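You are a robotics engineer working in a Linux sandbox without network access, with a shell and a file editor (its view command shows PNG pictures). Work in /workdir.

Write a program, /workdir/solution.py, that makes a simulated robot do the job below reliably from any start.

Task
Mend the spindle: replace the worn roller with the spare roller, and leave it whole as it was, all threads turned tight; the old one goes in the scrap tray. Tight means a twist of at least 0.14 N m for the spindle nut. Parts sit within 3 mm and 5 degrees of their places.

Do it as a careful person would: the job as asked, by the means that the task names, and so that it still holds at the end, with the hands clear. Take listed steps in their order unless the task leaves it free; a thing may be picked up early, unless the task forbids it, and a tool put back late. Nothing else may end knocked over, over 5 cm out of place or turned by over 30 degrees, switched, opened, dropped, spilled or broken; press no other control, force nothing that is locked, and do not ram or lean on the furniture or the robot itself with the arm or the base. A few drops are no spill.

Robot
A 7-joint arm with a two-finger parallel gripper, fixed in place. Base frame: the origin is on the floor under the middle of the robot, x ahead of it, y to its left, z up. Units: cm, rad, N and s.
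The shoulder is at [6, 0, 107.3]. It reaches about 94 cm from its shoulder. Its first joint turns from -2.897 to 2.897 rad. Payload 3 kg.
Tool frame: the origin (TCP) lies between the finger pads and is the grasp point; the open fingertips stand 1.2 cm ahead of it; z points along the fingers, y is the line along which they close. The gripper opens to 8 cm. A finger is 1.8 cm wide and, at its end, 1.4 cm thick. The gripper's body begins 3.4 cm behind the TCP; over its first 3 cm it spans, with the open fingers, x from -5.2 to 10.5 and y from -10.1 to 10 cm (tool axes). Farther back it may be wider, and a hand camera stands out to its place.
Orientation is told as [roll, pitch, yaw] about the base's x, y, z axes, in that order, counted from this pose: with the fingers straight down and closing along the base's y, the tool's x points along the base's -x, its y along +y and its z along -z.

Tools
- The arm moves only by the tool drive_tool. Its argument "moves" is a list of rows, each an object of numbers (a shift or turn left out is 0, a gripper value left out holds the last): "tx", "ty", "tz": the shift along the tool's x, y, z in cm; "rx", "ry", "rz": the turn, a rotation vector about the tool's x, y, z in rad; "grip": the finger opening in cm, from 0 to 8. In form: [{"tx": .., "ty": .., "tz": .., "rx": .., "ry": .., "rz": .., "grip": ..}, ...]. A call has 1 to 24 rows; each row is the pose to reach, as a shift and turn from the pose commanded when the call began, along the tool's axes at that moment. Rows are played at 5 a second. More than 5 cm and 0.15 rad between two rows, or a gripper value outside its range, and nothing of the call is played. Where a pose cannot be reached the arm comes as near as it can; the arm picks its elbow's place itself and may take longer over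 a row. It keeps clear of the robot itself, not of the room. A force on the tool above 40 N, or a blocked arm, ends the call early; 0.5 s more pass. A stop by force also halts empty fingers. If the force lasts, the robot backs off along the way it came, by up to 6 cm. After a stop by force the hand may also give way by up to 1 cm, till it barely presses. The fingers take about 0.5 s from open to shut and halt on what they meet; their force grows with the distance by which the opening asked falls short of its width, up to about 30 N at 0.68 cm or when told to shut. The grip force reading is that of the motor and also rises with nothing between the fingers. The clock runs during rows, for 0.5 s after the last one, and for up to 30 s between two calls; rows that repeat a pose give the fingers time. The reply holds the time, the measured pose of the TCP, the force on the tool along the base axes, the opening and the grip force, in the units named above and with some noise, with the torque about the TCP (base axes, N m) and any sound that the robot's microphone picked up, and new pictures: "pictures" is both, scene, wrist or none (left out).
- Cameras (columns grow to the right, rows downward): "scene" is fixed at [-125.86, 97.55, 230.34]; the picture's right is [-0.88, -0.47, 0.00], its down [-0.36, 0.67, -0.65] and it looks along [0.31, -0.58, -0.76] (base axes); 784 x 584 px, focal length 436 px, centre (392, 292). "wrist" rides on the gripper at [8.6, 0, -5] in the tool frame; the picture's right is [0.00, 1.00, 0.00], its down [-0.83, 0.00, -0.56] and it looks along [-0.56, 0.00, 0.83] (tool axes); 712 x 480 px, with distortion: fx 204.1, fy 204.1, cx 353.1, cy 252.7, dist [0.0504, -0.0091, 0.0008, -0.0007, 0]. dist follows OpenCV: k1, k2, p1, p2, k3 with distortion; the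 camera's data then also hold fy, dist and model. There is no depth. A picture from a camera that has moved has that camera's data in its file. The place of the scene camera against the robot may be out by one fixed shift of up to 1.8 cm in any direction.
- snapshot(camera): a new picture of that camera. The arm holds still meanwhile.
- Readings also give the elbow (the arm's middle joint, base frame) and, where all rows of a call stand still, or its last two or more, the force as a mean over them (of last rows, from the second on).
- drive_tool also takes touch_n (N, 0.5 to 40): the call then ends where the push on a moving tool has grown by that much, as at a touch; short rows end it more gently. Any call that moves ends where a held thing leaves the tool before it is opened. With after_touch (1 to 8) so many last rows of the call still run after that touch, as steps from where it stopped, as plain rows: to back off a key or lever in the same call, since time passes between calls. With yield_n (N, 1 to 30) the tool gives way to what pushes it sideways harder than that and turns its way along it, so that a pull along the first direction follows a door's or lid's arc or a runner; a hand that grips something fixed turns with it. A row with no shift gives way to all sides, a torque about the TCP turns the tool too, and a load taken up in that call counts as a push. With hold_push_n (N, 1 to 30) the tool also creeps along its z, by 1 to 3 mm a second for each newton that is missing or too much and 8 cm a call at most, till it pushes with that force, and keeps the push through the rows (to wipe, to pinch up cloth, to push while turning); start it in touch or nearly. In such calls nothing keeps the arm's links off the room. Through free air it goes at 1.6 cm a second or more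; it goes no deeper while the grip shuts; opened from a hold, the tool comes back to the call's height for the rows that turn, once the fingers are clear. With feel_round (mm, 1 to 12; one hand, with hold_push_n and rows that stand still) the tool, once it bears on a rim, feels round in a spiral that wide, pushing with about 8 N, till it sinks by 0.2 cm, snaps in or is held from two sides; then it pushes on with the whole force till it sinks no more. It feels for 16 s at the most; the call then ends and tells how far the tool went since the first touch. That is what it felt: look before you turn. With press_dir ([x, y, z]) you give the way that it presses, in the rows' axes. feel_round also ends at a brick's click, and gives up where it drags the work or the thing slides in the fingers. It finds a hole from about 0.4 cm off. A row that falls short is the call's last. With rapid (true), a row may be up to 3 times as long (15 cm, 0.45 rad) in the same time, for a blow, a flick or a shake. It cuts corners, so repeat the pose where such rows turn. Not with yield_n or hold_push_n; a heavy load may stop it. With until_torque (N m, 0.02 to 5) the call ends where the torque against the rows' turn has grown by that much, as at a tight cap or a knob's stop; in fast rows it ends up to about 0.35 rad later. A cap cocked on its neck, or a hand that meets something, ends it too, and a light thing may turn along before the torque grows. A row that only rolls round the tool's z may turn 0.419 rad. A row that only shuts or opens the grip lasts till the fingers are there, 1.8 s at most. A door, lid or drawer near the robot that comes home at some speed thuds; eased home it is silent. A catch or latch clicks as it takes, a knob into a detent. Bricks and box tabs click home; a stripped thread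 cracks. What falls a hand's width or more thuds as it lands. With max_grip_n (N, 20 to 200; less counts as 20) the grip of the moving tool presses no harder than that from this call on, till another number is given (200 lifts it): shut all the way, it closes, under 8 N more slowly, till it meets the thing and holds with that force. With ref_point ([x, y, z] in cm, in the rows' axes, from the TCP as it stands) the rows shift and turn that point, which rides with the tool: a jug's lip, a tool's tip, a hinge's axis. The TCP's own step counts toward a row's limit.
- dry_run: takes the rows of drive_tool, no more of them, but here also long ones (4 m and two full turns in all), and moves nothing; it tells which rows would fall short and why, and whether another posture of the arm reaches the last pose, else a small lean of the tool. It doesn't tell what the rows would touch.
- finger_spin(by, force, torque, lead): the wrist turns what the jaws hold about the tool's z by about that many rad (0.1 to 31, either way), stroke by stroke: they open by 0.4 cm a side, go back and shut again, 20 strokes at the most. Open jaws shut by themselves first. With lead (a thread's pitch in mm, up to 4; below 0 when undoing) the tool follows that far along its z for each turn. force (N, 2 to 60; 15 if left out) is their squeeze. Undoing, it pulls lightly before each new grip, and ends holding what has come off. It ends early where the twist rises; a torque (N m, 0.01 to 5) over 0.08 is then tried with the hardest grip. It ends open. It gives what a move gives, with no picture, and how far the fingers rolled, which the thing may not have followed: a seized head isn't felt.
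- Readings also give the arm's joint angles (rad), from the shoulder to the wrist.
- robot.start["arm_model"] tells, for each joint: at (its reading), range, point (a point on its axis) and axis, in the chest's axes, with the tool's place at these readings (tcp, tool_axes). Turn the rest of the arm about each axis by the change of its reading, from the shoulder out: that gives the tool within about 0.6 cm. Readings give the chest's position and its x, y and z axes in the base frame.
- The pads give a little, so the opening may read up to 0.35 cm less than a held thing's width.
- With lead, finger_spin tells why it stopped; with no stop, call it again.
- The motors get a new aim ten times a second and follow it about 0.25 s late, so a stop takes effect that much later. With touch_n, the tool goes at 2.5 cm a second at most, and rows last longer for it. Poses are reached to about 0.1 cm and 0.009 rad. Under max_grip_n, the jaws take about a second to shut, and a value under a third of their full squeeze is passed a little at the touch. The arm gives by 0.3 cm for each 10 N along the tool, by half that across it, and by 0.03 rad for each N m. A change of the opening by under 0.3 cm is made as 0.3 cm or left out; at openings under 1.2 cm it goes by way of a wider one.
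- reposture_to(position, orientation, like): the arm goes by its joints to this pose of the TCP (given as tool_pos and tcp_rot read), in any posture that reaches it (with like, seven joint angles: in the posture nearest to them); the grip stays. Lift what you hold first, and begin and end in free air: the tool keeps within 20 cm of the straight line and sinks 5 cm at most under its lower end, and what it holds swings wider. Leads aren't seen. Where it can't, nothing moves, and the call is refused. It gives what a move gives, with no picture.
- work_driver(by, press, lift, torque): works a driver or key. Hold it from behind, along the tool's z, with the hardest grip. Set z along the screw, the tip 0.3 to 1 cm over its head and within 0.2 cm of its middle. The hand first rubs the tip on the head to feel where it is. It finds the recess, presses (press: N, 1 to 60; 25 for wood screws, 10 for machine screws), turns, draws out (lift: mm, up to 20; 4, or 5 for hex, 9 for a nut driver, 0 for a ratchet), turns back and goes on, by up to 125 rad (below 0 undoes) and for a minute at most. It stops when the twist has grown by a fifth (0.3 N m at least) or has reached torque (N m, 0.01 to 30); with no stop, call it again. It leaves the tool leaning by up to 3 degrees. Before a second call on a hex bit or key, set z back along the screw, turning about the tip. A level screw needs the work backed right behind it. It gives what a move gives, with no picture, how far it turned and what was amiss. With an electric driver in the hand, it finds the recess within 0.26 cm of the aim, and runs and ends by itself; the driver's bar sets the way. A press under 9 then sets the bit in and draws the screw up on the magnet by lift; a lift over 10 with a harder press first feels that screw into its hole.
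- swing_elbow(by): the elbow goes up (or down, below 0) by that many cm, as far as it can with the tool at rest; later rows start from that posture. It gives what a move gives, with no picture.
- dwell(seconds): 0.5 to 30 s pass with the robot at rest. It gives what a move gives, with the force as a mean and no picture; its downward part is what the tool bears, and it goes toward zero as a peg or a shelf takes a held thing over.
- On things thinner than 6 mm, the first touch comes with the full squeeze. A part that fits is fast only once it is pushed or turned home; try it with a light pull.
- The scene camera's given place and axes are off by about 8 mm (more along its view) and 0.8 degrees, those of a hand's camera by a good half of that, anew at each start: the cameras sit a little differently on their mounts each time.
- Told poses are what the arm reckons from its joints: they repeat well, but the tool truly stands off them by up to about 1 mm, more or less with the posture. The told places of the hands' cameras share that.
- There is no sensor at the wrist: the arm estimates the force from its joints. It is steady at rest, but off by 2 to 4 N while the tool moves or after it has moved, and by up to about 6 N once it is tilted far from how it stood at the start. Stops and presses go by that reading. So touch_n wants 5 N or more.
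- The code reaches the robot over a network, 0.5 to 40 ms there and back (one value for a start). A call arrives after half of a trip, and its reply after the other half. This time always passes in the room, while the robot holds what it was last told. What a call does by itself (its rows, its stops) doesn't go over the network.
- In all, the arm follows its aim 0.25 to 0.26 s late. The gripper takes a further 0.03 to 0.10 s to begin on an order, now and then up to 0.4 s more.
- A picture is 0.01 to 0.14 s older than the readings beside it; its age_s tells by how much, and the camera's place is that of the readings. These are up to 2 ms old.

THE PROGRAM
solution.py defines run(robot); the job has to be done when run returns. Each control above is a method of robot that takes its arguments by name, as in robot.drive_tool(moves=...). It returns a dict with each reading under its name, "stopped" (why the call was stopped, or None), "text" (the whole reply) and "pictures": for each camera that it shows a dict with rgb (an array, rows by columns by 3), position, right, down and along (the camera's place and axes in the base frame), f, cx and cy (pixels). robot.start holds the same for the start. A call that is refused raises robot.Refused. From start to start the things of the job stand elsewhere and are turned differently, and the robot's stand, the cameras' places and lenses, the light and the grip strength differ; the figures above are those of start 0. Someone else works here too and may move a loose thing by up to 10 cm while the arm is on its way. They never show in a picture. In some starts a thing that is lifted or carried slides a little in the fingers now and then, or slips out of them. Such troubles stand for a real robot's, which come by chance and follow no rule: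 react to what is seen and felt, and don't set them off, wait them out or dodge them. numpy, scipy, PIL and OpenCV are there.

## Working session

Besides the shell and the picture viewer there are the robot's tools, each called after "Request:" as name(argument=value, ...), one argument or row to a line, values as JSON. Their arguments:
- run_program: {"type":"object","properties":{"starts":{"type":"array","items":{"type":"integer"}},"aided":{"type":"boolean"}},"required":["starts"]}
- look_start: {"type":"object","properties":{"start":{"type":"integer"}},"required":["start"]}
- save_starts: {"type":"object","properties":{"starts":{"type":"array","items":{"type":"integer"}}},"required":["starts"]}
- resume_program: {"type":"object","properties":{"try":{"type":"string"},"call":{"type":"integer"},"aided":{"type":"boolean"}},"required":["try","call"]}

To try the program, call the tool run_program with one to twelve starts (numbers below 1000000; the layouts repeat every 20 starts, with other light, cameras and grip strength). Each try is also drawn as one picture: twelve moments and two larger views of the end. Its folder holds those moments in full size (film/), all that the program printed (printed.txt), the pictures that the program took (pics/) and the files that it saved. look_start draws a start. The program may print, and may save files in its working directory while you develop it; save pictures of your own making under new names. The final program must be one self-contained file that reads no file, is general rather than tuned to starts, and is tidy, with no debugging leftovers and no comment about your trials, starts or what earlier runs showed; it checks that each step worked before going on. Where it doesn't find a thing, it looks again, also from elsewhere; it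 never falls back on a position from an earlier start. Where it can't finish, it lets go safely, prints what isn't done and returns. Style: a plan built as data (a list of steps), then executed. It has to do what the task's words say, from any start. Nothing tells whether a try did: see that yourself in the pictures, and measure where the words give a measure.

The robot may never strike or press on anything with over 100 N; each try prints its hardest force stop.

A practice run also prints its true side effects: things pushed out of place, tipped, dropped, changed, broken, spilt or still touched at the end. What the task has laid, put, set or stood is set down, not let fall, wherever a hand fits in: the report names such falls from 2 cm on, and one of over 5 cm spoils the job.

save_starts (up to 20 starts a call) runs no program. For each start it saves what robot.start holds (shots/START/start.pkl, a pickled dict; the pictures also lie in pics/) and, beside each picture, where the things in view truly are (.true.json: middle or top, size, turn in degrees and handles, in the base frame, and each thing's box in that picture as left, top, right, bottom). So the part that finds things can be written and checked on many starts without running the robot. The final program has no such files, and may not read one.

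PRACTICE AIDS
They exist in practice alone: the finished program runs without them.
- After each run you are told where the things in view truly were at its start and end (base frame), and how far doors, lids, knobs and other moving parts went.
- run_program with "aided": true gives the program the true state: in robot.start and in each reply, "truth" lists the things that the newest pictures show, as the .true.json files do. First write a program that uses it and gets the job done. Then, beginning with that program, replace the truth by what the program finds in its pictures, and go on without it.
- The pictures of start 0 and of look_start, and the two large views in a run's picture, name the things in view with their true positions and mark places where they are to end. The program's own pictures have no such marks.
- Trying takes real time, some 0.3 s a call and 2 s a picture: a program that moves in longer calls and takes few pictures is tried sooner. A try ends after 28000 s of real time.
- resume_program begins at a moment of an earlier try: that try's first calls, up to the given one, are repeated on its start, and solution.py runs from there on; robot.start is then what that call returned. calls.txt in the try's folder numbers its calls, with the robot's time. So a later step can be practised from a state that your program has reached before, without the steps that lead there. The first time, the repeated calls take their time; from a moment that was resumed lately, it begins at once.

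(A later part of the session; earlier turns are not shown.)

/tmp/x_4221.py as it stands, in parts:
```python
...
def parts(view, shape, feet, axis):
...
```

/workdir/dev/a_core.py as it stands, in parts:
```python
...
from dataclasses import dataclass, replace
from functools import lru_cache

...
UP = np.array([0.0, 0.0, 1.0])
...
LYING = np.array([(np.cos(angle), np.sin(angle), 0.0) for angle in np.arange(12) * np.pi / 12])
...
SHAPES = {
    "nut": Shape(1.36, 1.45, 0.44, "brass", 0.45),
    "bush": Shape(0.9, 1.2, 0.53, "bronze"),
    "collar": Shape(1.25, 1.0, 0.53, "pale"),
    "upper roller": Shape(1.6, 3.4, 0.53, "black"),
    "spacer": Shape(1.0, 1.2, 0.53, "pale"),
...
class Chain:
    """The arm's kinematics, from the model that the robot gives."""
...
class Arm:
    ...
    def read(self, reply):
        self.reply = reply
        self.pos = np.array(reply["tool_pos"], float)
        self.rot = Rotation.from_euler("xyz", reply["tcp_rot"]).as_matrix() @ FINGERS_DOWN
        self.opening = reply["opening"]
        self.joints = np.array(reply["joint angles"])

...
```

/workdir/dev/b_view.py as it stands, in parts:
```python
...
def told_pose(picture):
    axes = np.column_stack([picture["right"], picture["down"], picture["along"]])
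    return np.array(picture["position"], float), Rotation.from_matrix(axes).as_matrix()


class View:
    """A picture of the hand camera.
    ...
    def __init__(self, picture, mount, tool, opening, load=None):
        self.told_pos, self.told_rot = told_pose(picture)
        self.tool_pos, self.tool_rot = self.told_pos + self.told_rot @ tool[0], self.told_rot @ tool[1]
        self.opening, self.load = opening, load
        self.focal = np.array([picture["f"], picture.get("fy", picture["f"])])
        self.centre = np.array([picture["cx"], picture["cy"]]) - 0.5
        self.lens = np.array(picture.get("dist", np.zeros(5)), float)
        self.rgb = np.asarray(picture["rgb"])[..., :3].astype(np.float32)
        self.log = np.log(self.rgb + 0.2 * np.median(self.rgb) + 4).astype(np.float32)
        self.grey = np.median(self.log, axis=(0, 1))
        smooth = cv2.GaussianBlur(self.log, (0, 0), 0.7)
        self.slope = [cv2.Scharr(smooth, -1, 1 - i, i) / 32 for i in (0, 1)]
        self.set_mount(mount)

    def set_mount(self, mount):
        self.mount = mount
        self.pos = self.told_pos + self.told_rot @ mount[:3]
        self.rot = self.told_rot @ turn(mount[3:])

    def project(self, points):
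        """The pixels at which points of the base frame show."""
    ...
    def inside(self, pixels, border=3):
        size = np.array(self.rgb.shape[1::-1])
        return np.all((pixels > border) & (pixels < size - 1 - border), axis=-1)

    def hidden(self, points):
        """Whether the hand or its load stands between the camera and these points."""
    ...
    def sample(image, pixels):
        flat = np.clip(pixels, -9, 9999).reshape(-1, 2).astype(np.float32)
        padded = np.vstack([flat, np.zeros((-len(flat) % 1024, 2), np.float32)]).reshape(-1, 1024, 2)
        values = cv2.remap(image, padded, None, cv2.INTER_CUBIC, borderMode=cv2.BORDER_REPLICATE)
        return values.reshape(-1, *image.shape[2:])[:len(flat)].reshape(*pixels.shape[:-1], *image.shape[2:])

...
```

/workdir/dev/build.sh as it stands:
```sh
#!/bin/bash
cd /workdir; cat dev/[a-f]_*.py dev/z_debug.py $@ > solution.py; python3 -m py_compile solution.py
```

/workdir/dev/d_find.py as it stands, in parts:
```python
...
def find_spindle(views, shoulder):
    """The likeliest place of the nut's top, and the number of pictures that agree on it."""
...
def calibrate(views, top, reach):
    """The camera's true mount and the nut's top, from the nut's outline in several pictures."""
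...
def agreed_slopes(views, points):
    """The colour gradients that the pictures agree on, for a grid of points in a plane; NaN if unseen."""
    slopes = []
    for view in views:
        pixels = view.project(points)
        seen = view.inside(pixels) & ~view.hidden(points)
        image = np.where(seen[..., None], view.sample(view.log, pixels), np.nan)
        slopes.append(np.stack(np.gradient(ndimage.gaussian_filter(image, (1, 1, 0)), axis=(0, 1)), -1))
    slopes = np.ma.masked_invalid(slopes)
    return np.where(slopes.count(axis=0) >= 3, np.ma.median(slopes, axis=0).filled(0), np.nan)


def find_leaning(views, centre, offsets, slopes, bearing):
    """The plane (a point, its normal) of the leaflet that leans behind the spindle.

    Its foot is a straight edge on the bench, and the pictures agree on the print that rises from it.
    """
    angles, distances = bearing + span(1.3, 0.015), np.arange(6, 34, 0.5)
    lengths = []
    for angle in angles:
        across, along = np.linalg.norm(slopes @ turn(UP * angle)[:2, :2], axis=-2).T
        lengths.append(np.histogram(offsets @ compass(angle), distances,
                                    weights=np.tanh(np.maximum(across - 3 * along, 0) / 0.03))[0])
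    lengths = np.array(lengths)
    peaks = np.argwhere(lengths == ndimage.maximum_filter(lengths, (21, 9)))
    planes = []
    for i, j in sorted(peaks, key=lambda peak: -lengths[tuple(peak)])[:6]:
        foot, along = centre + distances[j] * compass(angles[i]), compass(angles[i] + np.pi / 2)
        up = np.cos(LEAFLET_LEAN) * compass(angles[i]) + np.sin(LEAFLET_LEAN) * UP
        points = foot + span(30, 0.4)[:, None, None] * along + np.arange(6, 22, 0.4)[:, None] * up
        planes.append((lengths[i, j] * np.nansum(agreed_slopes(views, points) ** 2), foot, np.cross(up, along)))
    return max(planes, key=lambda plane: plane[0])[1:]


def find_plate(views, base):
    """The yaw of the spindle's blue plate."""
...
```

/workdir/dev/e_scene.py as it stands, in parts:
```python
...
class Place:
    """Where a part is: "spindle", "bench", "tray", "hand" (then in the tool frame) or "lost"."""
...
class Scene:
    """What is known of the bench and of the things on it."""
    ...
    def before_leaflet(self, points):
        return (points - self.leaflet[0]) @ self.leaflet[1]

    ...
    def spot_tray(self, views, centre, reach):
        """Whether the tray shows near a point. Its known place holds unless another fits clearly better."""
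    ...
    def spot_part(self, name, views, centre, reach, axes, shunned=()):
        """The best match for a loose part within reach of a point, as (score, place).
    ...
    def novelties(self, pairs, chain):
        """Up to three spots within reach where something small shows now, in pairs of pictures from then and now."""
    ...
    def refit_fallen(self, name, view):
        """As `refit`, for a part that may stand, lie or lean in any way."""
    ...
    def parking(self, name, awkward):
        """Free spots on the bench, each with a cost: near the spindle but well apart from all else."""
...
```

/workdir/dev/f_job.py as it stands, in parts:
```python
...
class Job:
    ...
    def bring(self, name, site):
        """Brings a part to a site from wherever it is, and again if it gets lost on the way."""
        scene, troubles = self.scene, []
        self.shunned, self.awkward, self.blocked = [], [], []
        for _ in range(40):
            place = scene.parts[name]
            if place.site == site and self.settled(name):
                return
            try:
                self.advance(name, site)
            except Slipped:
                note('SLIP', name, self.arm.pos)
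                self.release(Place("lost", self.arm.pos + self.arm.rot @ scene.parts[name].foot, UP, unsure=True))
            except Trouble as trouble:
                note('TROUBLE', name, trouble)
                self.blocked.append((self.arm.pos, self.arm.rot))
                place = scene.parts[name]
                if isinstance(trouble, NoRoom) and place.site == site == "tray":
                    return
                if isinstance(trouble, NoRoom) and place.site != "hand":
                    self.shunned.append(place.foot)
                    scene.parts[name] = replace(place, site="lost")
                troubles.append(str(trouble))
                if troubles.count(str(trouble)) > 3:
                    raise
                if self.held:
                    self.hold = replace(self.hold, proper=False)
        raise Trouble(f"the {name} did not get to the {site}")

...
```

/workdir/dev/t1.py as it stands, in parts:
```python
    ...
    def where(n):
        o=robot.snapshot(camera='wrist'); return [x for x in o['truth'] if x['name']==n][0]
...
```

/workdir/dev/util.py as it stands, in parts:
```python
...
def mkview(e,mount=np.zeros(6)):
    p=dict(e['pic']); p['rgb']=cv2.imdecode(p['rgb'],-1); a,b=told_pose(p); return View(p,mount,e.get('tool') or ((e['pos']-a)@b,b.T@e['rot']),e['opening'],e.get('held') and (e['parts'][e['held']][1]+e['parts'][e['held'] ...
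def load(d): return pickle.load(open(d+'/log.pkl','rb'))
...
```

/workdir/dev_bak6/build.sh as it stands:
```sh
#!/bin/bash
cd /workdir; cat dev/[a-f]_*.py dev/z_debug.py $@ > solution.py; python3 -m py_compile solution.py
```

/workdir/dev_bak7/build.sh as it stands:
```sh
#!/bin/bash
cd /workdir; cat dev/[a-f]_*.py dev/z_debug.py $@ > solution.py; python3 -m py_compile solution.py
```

```bash
cd /workdir; for s in 3029 3030 3033 3036 3037 3039; do echo == $s; grep "FORCED\|astray\|RESULT\|TROUBLE\|SLIP\|EVENT drive" runs/040_start$s/notes.txt | cut -d' ' -f3- | cut -c1-105; done
```

```text
== 3029
t293 FORCED nut [-13.24 71.44 74.03]
t336 astray nut [-13.61 71.60 75.03] 3 0.720 [-13.33 71.31 74.03] [0.00 0.00 1.00]
t385 RESULT nut bench [33.54 65.76 74.75] [('spindle nut', [33.5, 65.8, 74.7], 0)]
t408 FORCED bush [-18.62 69.82 74.03]
t447 astray bush [-18.01 68.80 75.03] 3 0.656 [-18.58 69.78 74.03] [0.00 0.00 1.00]
t502 RESULT bush bench [6.54 62.71 74.63] [('bronze bush', [6.5, 62.7, 74.6], 0)]
t525 FORCED collar [49.38 62.28 74.03]
t571 astray collar [48.39 60.80 75.03] 3 0.737 [49.38 62.33 74.03] [0.00 0.00 1.00]
t635 RESULT collar bench [3.63 76.10 74.53] [('steel collar', [3.5, 76.1, 74.5], 0)]
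t664 FORCED upper roller [-12.07 70.73 74.03]
t706 astray upper roller [-15.21 70.80 75.03] 3 0.470 [-13.62 71.03 75.63] [-0.97 0.26 0.00]
t780 RESULT upper roller bench [9.18 55.14 75.73] [('rubber roller', [9.2, 55.1, 75.7], 180)]
t810 FORCED spacer [-10.24 71.16 74.03]
t848 astray spacer [-10.01 69.60 75.03] 3 0.841 [-10.30 71.20 74.03] [0.00 0.00 1.00]
t897 RESULT spacer bench [2.08 68.76 74.63] [('nylon spacer', [2.1, 68.8, 74.6], 0)]
== 3030
t299 FORCED nut [69.69 17.10 74.04]
t371 RESULT nut bench [40.40 46.09 74.76] [('spindle nut', [40.3, 46.1, 74.7], 0)]
t397 FORCED bush [71.26 25.81 74.04]
t443 astray bush [70.80 25.60 75.04] 3 0.601 [71.31 25.68 74.04] [0.00 0.00 1.00]
t493 RESULT bush bench [27.93 47.73 74.64] [('bronze bush', [27.9, 47.7, 74.6], 0)]
t520 FORCED collar [59.76 34.19 74.04]
t567 astray collar [58.80 33.20 75.04] 3 0.319 [59.93 33.98 74.04] [0.00 0.00 1.00]
t584 TROUBLE collar something is in the way
t616 TROUBLE collar something is in the way
t634 TROUBLE collar something is in the way
t666 TROUBLE collar something is in the way
t666 RESULT collar FAILED something is in the way
t701 FORCED upper roller [61.67 22.91 74.04]
t750 astray upper roller [61.20 22.80 75.04] 3 0.598 [61.68 22.87 74.04] [0.00 0.00 1.00]
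t794 RESULT upper roller bench [19.27 53.72 75.74] [('rubber roller', [19.2, 53.7, 75.7], 0)]
t826 FORCED spacer [61.65 28.98 74.04]
t874 astray spacer [64.00 25.60 75.04] 3 0.436 [63.64 25.32 75.04] [-0.26 0.97 0.00]
t928 RESULT spacer bench [31.70 40.89 74.64] [('nylon spacer', [31.7, 40.8, 74.6], 180)]
== 3033
t310 FORCED nut [63.24 2.70 74.06]
t358 astray nut [63.20 2.79 75.06] 3 0.551 [63.24 2.73 74.06] [0.00 0.00 1.00]
t383 EVENT drive_tool stopped in row 18: the held thing left the tool; the commanded pose is now the meas
t383 SLIP nut [63.16 2.64 96.71]
t423 EVENT drive_tool stopped in row 12: the held thing left the tool; the commanded pose is now the meas
t423 SLIP nut [61.41 3.11 88.92]
t531 RESULT nut bench [47.24 45.65 74.78] [('spindle nut', [47.2, 45.6, 74.7], 0)]
t558 FORCED bush [70.97 -1.56 74.06]
t604 astray bush [70.00 -1.21 75.06] 3 0.453 [70.51 -1.21 74.06] [0.00 0.00 1.00]
t650 RESULT bush bench [63.35 39.44 74.66] [('bronze bush', [63.3, 39.5, 74.6], 0)]
t680 FORCED collar [71.74 -6.82 74.06]
t726 astray collar [71.20 -6.81 75.06] 3 0.774 [71.77 -6.93 74.06] [0.00 0.00 1.00]
t773 RESULT collar bench [48.57 54.68 74.56] [('steel collar', [48.5, 54.7, 74.5], 0)]
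t802 FORCED upper roller [63.42 12.01 74.06]
t844 astray upper roller [62.80 9.59 75.06] 3 0.389 [63.56 7.58 75.66] [0.00 1.00 0.00]
t892 RESULT upper roller bench [46.28 63.47 75.76] [('rubber roller', [46.2, 63.5, 75.7], 0)]
t912 EVENT drive_tool stopped in row 10: the held thing left the tool; the commanded pose is now the meas
t912 SLIP spacer [67.06 25.25 97.17]
t919 RESULT spacer bench [66.44 27.46 74.66] [('nylon spacer', [66.5, 27.4, 74.6], 0)]
== 3036
t297 FORCED nut [70.93 35.92 74.04]
t344 astray nut [70.79 35.60 75.04] 3 0.774 [71.05 35.91 74.04] [0.00 0.00 1.00]
t390 RESULT nut bench [47.23 49.67 74.76] [('spindle nut', [47.2, 49.7, 74.7], 0)]
t417 FORCED bush [72.47 34.61 74.04]
t463 astray bush [72.39 34.40 75.04] 3 0.614 [72.53 34.46 74.04] [0.00 0.00 1.00]
t513 RESULT bush bench [59.40 51.14 74.64] [('bronze bush', [59.3, 51.3, 74.6], 0)]
t539 FORCED collar [68.90 36.19 74.04]
t631 RESULT collar bench [41.26 52.79 74.54] [('steel collar', [41.1, 52.9, 74.5], 0)]
t660 FORCED upper roller [75.14 30.04 74.04]
t709 astray upper roller [77.19 30.00 75.04] 3 0.425 [76.32 29.52 75.64] [0.87 0.50 0.00]
t729 TROUBLE upper roller something is in the way
t876 RESULT upper roller bench [34.37 58.77 75.74] [('rubber roller', [34.3, 58.7, 75.7], 0)]
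t908 FORCED spacer [75.45 30.68 74.04]
t948 astray spacer [75.59 30.80 75.04] 3 0.686 [75.48 30.64 74.04] [0.00 0.00 1.00]
t964 TROUBLE spacer something is in the way
t981 TROUBLE spacer something is in the way
t1009 TROUBLE spacer something is in the way
t1114 RESULT spacer bench [44.20 45.23 74.64] [('nylon spacer', [44.2, 45.3, 74.6], 0)]
== 3037
t306 FORCED nut [69.73 35.56 74.12]
t355 astray nut [69.22 35.20 75.12] 3 0.659 [70.00 35.62 74.12] [0.00 0.00 1.00]
t400 RESULT nut bench [37.76 63.47 74.84] [('spindle nut', [37.6, 63.5, 74.7], 0)]
t429 FORCED bush [75.07 25.64 74.12]
t478 astray bush [74.82 25.60 75.12] 3 0.505 [75.22 25.59 74.12] [0.00 0.00 1.00]
t526 RESULT bush bench [19.74 61.82 74.72] [('bronze bush', [19.6, 61.9, 74.6], 0)]
t554 FORCED collar [48.65 47.59 74.12]
t598 astray collar [54.42 53.20 75.12] 3 0.264 [55.68 53.77 75.37] [-0.71 0.71 0.00]
t616 TROUBLE collar something is in the way
t671 RESULT collar bench [34.47 57.35 74.62] [('steel collar', [34.2, 57.3, 74.5], 0)]
t702 FORCED upper roller [49.44 48.18 74.12]
t791 RESULT upper roller bench [44.10 56.09 75.82] [('rubber roller', [43.9, 56.0, 75.7], 0)]
t825 FORCED spacer [69.23 25.00 74.12]
t870 astray spacer [68.42 24.80 75.12] 3 0.818 [69.29 25.02 74.12] [0.00 0.00 1.00]
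t916 RESULT spacer bench [14.87 67.89 74.72] [('nylon spacer', [14.9, 67.9, 74.6], 0)]
== 3039
t302 FORCED nut [79.15 16.23 73.92]
t372 RESULT nut bench [51.34 37.45 74.64] [('spindle nut', [51.4, 37.5, 74.7], 0)]
t397 FORCED bush [24.38 71.53 73.92]
t438 astray bush [23.99 71.20 74.92] 3 0.632 [24.33 71.56 73.92] [0.00 0.00 1.00]
t483 RESULT bush bench [42.18 40.57 74.52] [('bronze bush', [42.1, 40.6, 74.6], 0)]
t507 FORCED collar [25.13 69.69 73.92]
t551 astray collar [25.19 69.60 74.92] 3 0.736 [25.08 69.57 73.92] [0.00 0.00 1.00]
t603 RESULT collar bench [36.04 46.58 74.42] [('steel collar', [36.1, 46.6, 74.5], 0)]
t628 FORCED upper roller [30.58 71.48 73.92]
t670 astray upper roller [29.59 74.00 74.92] 3 0.384 [30.44 73.04 75.52] [-0.26 0.97 0.00]
t728 RESULT upper roller bench [48.33 28.84 75.66] [('rubber roller', [48.4, 28.9, 75.7], 180)]
t759 FORCED spacer [79.73 12.93 73.92]
t842 RESULT spacer bench [60.08 51.12 74.52] [('nylon spacer', [60.2, 51.1, 74.6], 0)]
```

```bash
cd /workdir; cat dev/x.sh; dev/x.sh <<'EOF'
import tracemalloc,resource
log=load('runs/040_start3030')['log']; e=log[-1]
def peak(name,f):
    tracemalloc.start(); t=time.time(); r=f(); p=tracemalloc.get_traced_memory()[1]; tracemalloc.stop(); print(name,round(p/1e6),'MB',round(time.time()-t,1),'s'); return r
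print('base',resource.getrusage(0).ru_maxrss/1e3)
ids=[i for i,x in enumerate(log) if x['parts'] is None]
vs=peak('views',lambda:[mkview(log[i],e['mount']) for i in ids])
b=np.arctan2(e['top'][1],e['top'][0]-6); sh=np.array([6,0,107.3])
peak('find_spindle',lambda:find_spindle(vs[:5],sh))
peak('calibrate',lambda:calibrate(vs[:5]+vs[9:],e['top'],1.3))
sc=peak('scene',lambda:Scene(vs,e['top'],b))
peak('plate',lambda:find_plate(vs,sc.base))
peak('tray',lambda:sc.spot_tray(vs[-2:],sc.base,32))
peak('spare',lambda:sc.spot_part('spare roller',vs[-5:],sc.base,32,[UP]))
peak('part',lambda:sc.spot_part('nut',vs[-3:],sc.base,42,[UP,*LYING]))
class C: shoulder=sh; bearing=Chain.bearing
peak('nov',lambda:list(sc.novelties([(v,v) for v in vs[5:9]],C())))
sc.parts['nut']=Place('bench',sc.base+[10,0,0],UP)
peak('fallen',lambda:sc.refit_fallen('nut',vs[-1]))
print('max',resource.getrusage(0).ru_maxrss/1e3)
EOF
sed -n 1,75p dev/d_find.py; sed -n 108,170p dev/d_find.py; cat dev/c_fit.py
```

```text
#!/bin/bash
# run a dev script with the library in front of it
cd /workdir; cat dev/[a-f]_*.py dev/util.py - > /tmp/x_$$.py; python3 /tmp/x_$$.py "$@"
base 147.572
views 288 MB 0.5 s
find_spindle 38 MB 4.5 s
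calibrate 23 MB 0.9 s
scene 639 MB 5.0 s
plate 0 MB 0.1 s
tray 61 MB 0.6 s
spare 37 MB 1.6 s
part 48 MB 11.5 s
nov 38 MB 0.6 s
fallen 37 MB 0.8 s
max 1078.888


def brightness(colour):
    return colour.mean(-1)


def warmth(colour):
    return (colour[..., 0] + colour[..., 1]) / 2 - colour[..., 2]


def redness(colour):
    return colour[..., 0] - (colour[..., 1] + colour[..., 2]) / 2


def spindle_score(view, tops):
    """How much the picture looks like the whole spindle, with its nut's top at these points."""
    near = (view.pos - tops) * [1, 1, 0]
    near /= np.linalg.norm(near, axis=1, keepdims=True) + 1e-6
    side = np.cross(UP, near)
    places = np.array([(0.9, 0, -0.3), (1.6, 0, -5.5), (1.6, 0, -10.2), (1.6, 0, -14.7), (3.2, 0, -19.3),
                       (0, 3.2, -5.3), (0, -3.2, -5.3), (0, 3.2, 0), (0, -3.2, 0)])
    points = tops[:, None] + places[:, :1] * near[:, None] + places[:, 1:2] * side[:, None] + places[:, 2:] * UP
    pixels = view.project(points)
    nut, upper, worn, lower, plate, left, right, *beside = view.sample(view.log, pixels).swapaxes(0, 1)
    cues = [(warmth(nut) - np.maximum(*map(warmth, beside))) / 0.4,
            (np.minimum(brightness(left), brightness(right)) - brightness(upper)) / 0.4,
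            brightness(worn - upper) / 0.4, brightness(worn - lower) / 0.4,
            (plate[:, 2] - plate[:, 0] - worn[:, 2] + worn[:, 0]) / 0.25]
    cues = np.tanh(cues)
    seen = view.inside(pixels[:, :5]).all(1) & ~view.hidden(points[:, :5]).any(1)
    return seen * ((cues.mean(0) + cues.min(0)) / 2 - 0.25)


def find_spindle(views, shoulder):
    """The likeliest place of the nut's top, and the number of pictures that agree on it."""
    tops = grid(span(90, 0.8), span(90, 0.8), [0.0])
    tops = tops[(apart(tops, 0 * UP) > 35) & (apart(tops, 0 * UP) < 90)] + level(shoulder, 0)

    def score(points):
        return sum(spindle_score(view, points) for view in views)

    found = []
    for z in np.arange(78, 106, 1.5):
        scores = score(tops + z * UP)
        found.append((scores.max(), tops[np.argmax(scores)] + z * UP))
    found.sort(key=lambda item: -item[0])
    top, _ = max((climb(score, top, np.eye(3), 1.5, 0.3, 0.3) for _, top in found[:5]), key=lambda item: item[1])
    return top, sum(spindle_score(view, top[None])[0] > 0.25 for view in views)


def calibrate(views, top, reach):
    """The camera's true mount and the nut's top, from the nut's outline in several pictures."""
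    nut, mount = SHAPES["nut"], views[0].mount
    for window, loss in ((reach, "soft_l1"), (0.3, "cauchy")):
        marks = []
        for view in views:
            view.set_mount(mount)
            across = np.linalg.svd((top - view.pos)[None])[2][1:]
            foot, score = climb(lambda feet: edge_score(view, nut, feet), top - nut.height * UP,
                                across, window, 0.07, 0.005)
            if score > 0.25 and view.inside(view.project(foot), 30):
                marks.append((view, view.project(foot + nut.height * UP)))

        def misses(guess):
            for view in views:
                view.set_mount(guess[:6])
            seen = [(view.project(guess[6:]) - pixel) / 0.4 for view, pixel in marks]
            return np.concatenate([*seen, guess[:3] / 0.6, guess[3:6] / 0.012, (guess[6:] - top) / 5])

        fit = least_squares(misses, np.r_[mount, top], loss=loss, x_scale=[1] * 3 + [0.05] * 3 + [1] * 3)
        mount, top = fit.x[:6], fit.x[6:]
    agreeing = np.linalg.norm(misses(fit.x)[:-9].reshape(-1, 2), axis=1) < 4
    return mount, top, int(agreeing.sum())




def find_plate(views, base):
    """The yaw of the spindle's blue plate."""
    corners = grid([-1, 1], [-1, 1], [0])

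    def score(yaws):
        turns, total = turn(yaws * UP), 0
        for sign, margin in ((2, [-0.3, -0.3, 0]), (-1, [-0.3, 0.3, 0]), (-1, [0.3, -0.3, 0])):
            points = base + PLATE[2] * UP + np.einsum("nij,kj->nki", turns, corners * (PLATE + margin))
            for view in views:
                colour = view.colour(points) - view.grey
                seen = view.inside(view.project(points)) & ~view.hidden(points)
                total = total + sign * np.sum(seen * np.clip(colour[..., 2] - colour[..., 0], 0, 0.25), 1)
        return total

    return climb(score, np.zeros(1), [1.0], np.pi / 2, 0.02)[0][0]


def tray_score(view, poses, bench, in_sight):
    """How well a red box at these poses (x, y, 10 * yaw) covers the red in a picture."""
    edge = np.linspace(-0.8, 0.8, 6)
    ring = np.concatenate([grid(edge, [-1, 1]), grid([-1, 1], edge)]) * TRAY[:2]
    outward = np.concatenate([grid(0 * edge, [-1, 1]), grid([-1, 1], 0 * edge)])
    local = np.array([[np.column_stack([ring + outward * (gap - inset), np.full(len(ring), bench + z)])
                       for inset, z in ((0.0, TRAY[2]), (0.4, 0.0))] for gap in (-0.4, 0.4)])
    points = np.einsum("nij,abcj->nabci", turn(poses[:, 2:] / 10 * UP), local)
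    points[..., :2] += poses[:, None, None, None, :2]
    red = np.clip((redness(view.colour(points) - view.grey) - 0.15) / 0.3, 0, 1)
    red = np.where(in_sight(view, points), red, 0.5)
    return red[:, 0].min(1).mean(1) - red[:, 1].min(1).mean(1)


def reddest_spot(views, centre, reach, in_sight):
    """The point near `centre` that has the most red round it."""
    spots = centre + grid(span(reach, 1.0), span(reach, 1.0), [1.5])
    points = spots[:, None] + grid(span(3.6, 1.8), span(3.6, 1.8), [0.0])
    red = sum(np.mean(np.where(in_sight(view, points), redness(view.colour(points) - view.grey) > 0.3, 0.3), 1)
              for view in views)
    return spots[np.argmax(ndimage.uniform_filter(red.reshape(2 * round(reach) + 1, -1), 3))]


def colour_score(view, shape, feet, axis=UP):
    """Whether a part at these places has its proper colour: from -1 for no to 1 for yes."""
    middle = feet + axis * shape.height / 2
    ring = np.array([compass(angle) for angle in np.arange(12) * np.pi / 6])
    body = view.colour(middle[:, None] + ring * 0.8 * min(shape.radius, 0.55 * shape.height + 0.4))
    around = view.colour(middle[:, None] + ring * (shape.radius + shape.height / 2 + 0.8))
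    colour = np.median(body, 1) - np.median(around, 1)
    warm, dark = np.tanh((warmth(colour) - 0.15) / 0.1), np.tanh((-brightness(colour) - 0.25) / 0.2)
    return {"brass": warm, "bronze": warm, "black": np.minimum(dark, -warm), "pale": -warm}[shape.colour]


def part_score(views, shape, feet, axis=UP, all_round=False):
    """How well a part fits at these places; of several pictures, two have to bear it out."""
    scores = [edge_score(view, shape, feet, axis, all_round) + 0.1 * colour_score(view, shape, feet, axis)
              for view in views]
    return np.sort(scores, axis=0)[-2:][0]


def outline(view, shape, feet, axis):
    """Points, tangents and shares of the edges that a part shows, for many feet at once."""
    feet, length = feet + shape.neck * axis, shape.height - shape.neck
    eye = view.pos - feet
    rise = np.sum(eye * axis, -1, keepdims=True)
    near = eye - rise * axis
    away = np.linalg.norm(near, axis=-1, keepdims=True) + 1e-6
    near = near / away
    side = np.cross(axis, near)
    limb = np.arccos(np.minimum(shape.radius / away, 1.0))
    one = np.ones_like(limb)
    top, base = rise > length, rise < 0
    whole, half = np.arange(-11.5, 12) / 12, np.arange(-4.5, 5) / 5
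    arcs = [(shape.radius, length * ~base, np.where(top | base, np.pi, limb) * whole, 1.0),
            (shape.bore, np.where(base, -shape.neck, length), np.pi * (top | base) * whole[::2], 2.0),
            (shape.radius, length * base, limb * half, 0.7)]
    if shape.neck:
        arcs.append((NECK_RADIUS, -shape.neck, np.where(base, np.pi, limb * ~top) * whole[::2], 1.5))
    points, tangents = [], []
    for radius, height, angles, share in arcs:
        cos, sin = np.cos(angles)[..., None], np.sin(angles)[..., None]
        points.append((feet + height * axis)[:, None] + radius * (cos * near[:, None] + sin * side[:, None]))
        tangents.append(share * radius * (angles[:, 1] - angles[:, 0])[:, None, None]
                        * (cos * side[:, None] - sin * near[:, None]))
    for sign in (-1, 1):
        rim = feet + shape.radius * (np.cos(limb) * near + sign * np.sin(limb) * side)
        points.append(rim[:, None] + (np.arange(0.5, 5) / 5 * length)[:, None] * (one * axis)[:, None])
        tangents.append(np.repeat(((limb > 0) * axis)[:, None] * length / 5, 5, axis=1))
    return np.concatenate(points, 1), np.concatenate(tangents, 1)


def edge_score(view, shape, feet, axis=UP, all_round=False):
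    """How well the picture's edges run along a part's outline: about 0 for none, 1 for all.

    With `all_round`, the direction that fits worst counts for half, so that no straight edge passes.
    """
    points, tangents = outline(view, shape, feet, axis)
    pixels = view.project(points)
    along = (view.project(points + 0.01 * tangents) - pixels) * 100
    length = np.linalg.norm(along, axis=-1)
    along /= length[..., None] + 1e-9
    gx, gy = (view.sample(slope, pixels) for slope in view.slope)
    across = np.linalg.norm(gx * along[..., 1:] - gy * along[..., :1], axis=-1)
    astray = np.linalg.norm(gx * along[..., :1] + gy * along[..., 1:], axis=-1)
    strength = (across - astray) / (across + astray + 0.12)
    weight = length * view.inside(pixels) * ~view.hidden(points)
    found, wanted = 1.2 * weight * strength, weight + 0.2 * length + 1e-9
    score = found.sum(1) / wanted.sum(1)
    if not all_round:
        return score
    shares = np.square(np.square(along @ np.array([[1, 0.71, 0, -0.71], [0, 0.71, 1, 0.71]])))
    worst = np.min(np.einsum("ij,ijk->ik", found, shares) / (np.einsum("ij,ijk->ik", wanted, shares) + 1e-9), 1)
    return (score + worst) / 2


def climb(score, start, ways, reach, step, finest=0.01):
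    """The best point on a grid round `start`, refined on finer and finer grids."""
    ways = np.atleast_2d(ways)
    while True:
        points = start + grid(*[span(r, step) for r in np.broadcast_to(reach, len(ways))]) @ ways
        scores = np.concatenate([score(points[i:i + 4000]) for i in range(0, len(points), 4000)])
        start = points[np.argmax(scores)]
        if step <= finest:
            return start, scores.max()
        reach, step = 1.5 * step, step / 2
```

```bash
cd /workdir; python3 - <<'EOF'
def rep(a,b):
    global s
    assert s.count(a)==1,a
    s=s.replace(a,b)
p='dev/d_find.py'; s=open(p).read()
old=s[s.index("    slopes = []\n    for view in views:\n        pixels = view.project(points)"):s.index("def find_leaning")]
new='''    slopes = np.empty((*points.shape, 2, len(views)), np.float16)
    for index, view in enumerate(views):
        pixels = view.project(points)
        seen = view.inside(pixels) & ~view.hidden(points)
        image = np.where(seen[..., None], view.sample(view.log, pixels), np.nan)
        slopes[..., index] = np.stack(np.gradient(ndimage.gaussian_filter(image, (1, 1, 0)), axis=(0, 1)), -1)
    medians = []
    for row in slopes:
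        row = np.sort(row.astype(np.float32))
        count = np.isfinite(row).sum(-1, keepdims=True)
        middle = np.take_along_axis(row, (count - [1, 0]) // 2, -1).mean(-1)
        medians.append(np.where(count[..., 0] >= 3, middle, np.nan))
    return np.array(medians)


'''
s=s.replace(old,new); open(p,'w').write(s)
p='dev/b_view.py'; s=open(p).read()
rep('''        self.rgb = np.asarray(picture["rgb"])[..., :3].astype(np.float32)
        self.log = np.log(self.rgb + 0.2 * np.median(self.rgb) + 4).astype(np.float32)
        self.grey = np.median(self.log, axis=(0, 1))
        smooth = cv2.GaussianBlur(self.log, (0, 0), 0.7)
        self.slope = [cv2.Scharr(smooth, -1, 1 - i, i) / 32 for i in (0, 1)]
        self.set_mount(mount)
''','''        rgb = np.asarray(picture["rgb"])[..., :3].astype(np.float32)
        self.log = np.log(rgb + 0.2 * np.median(rgb) + 4).astype(np.float32)
        self.grey = np.median(self.log, axis=(0, 1))
        self.set_mount(mount)

    @cached_property
    def slope(self):
        smooth = cv2.GaussianBlur(self.log, (0, 0), 0.7)
        return [cv2.Scharr(smooth, -1, 1 - i, i) / 32 for i in (0, 1)]
''')
rep("self.rgb.shape[1::-1]","self.log.shape[1::-1]")
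open(p,'w').write(s)
p='dev/a_core.py'; s=open(p).read()
rep("from functools import lru_cache","from functools import cached_property, lru_cache")
open(p,'w').write(s)
p='dev/util.py'; s=open(p).read()
rep("a,b=told_pose(p); return View(","a,b=told_pose(p); v=View(")
rep("1.35*SHAPES[e['held']].radius))","1.35*SHAPES[e['held']].radius)); v.rgb=p['rgb']; return v")
open(p,'w').write(s)
EOF
grep -n "\.rgb" dev/[a-f]_*.py; python3 --version; dev/x.sh <<'EOF'
import tracemalloc,resource
log=load('runs/039_start3013')['log']; e=log[-1]
def peak(name,f):
    tracemalloc.start(); t=time.time(); r=f(); p=tracemalloc.get_traced_memory()[1]; tracemalloc.stop(); print(name,round(p/1e6),'MB',round(time.time()-t,1),'s'); return r
print('base',resource.getrusage(0).ru_maxrss/1e3)
ids=[i for i,x in enumerate(log) if x['parts'] is None]
vs=peak('views',lambda:[mkview(log[i],e['mount']) for i in ids])
b=np.arctan2(e['top'][1],e['top'][0]-6); sh=np.array([6,0,107.3])
peak('calibrate',lambda:calibrate(vs[:5]+vs[9:],e['top'],1.3))
for v in vs: v.set_mount(e['mount'])
sc=peak('scene',lambda:Scene(vs,e['top'],b))
print(sc.yaw,sc.leaflet[1],sc.before_leaflet(sc.base),len(sc.parking('nut',[])))
print('max',resource.getrusage(0).ru_maxrss/1e3)
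EOF
```

```text
Python 3.13.15
base 180.072
views 100 MB 0.3 s
calibrate 129 MB 0.9 s
scene 97 MB 3.0 s
1.57 [-0.833 -0.121  0.54 ] 10.09765181769476 213
max 484.952
```

```bash
cd /workdir; sed -i 's/troubles.count(str(trouble)) > 3/troubles.count(str(trouble)) > 4/' dev/f_job.py; grep -A8 "FORCED collar" runs/040_start3037/notes.txt | cut -c1-150; grep "close collar" runs/040_start3037/notes.txt; dev/build.sh
```

```text
c198 p47 t554 FORCED collar [48.65 47.59 74.12]
c206 p50 t563 search collar 0.220 [37.13 61.19 75.37] [0.26 0.97 0.00]
c215 p54 t587 novelty 0.341 [54.42 53.20 75.12]
c223 p57 t598 astray collar [54.42 53.20 75.12] 3 0.264 [55.68 53.77 75.37] [-0.71 0.71 0.00]
c223 p57 t598 choose collar 6.455 [55.48 53.96 75.82] -1.614 0.450 [(np.float64(0.87), 2.5, False)]
c225 p58 t604 choose collar 6.455 [55.48 53.96 75.82] -1.614 0.450 [(np.float64(0.87), 2.5, False)]
c228 p59 t612 close collar 0.501 [-0.91 0.39 -0.00] [0.82 -0.57 0.03]
c228 p59 t612 choose collar 6.017 [55.36 53.74 75.83] -1.441 0.450 [(np.float64(0.87), 2.5, False)]
c230 p59 t616 TROUBLE collar something is in the way
c228 p59 t612 close collar 0.501 [-0.91 0.39 -0.00] [0.82 -0.57 0.03]
c238 p61 t632 close collar 0.415 [-0.18 0.42 0.10] [0.75 -0.66 -0.11]
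c252 p63 t671 close collar 0.456 [-0.04 -0.04 0.00] [0.00 0.00 1.00]
```

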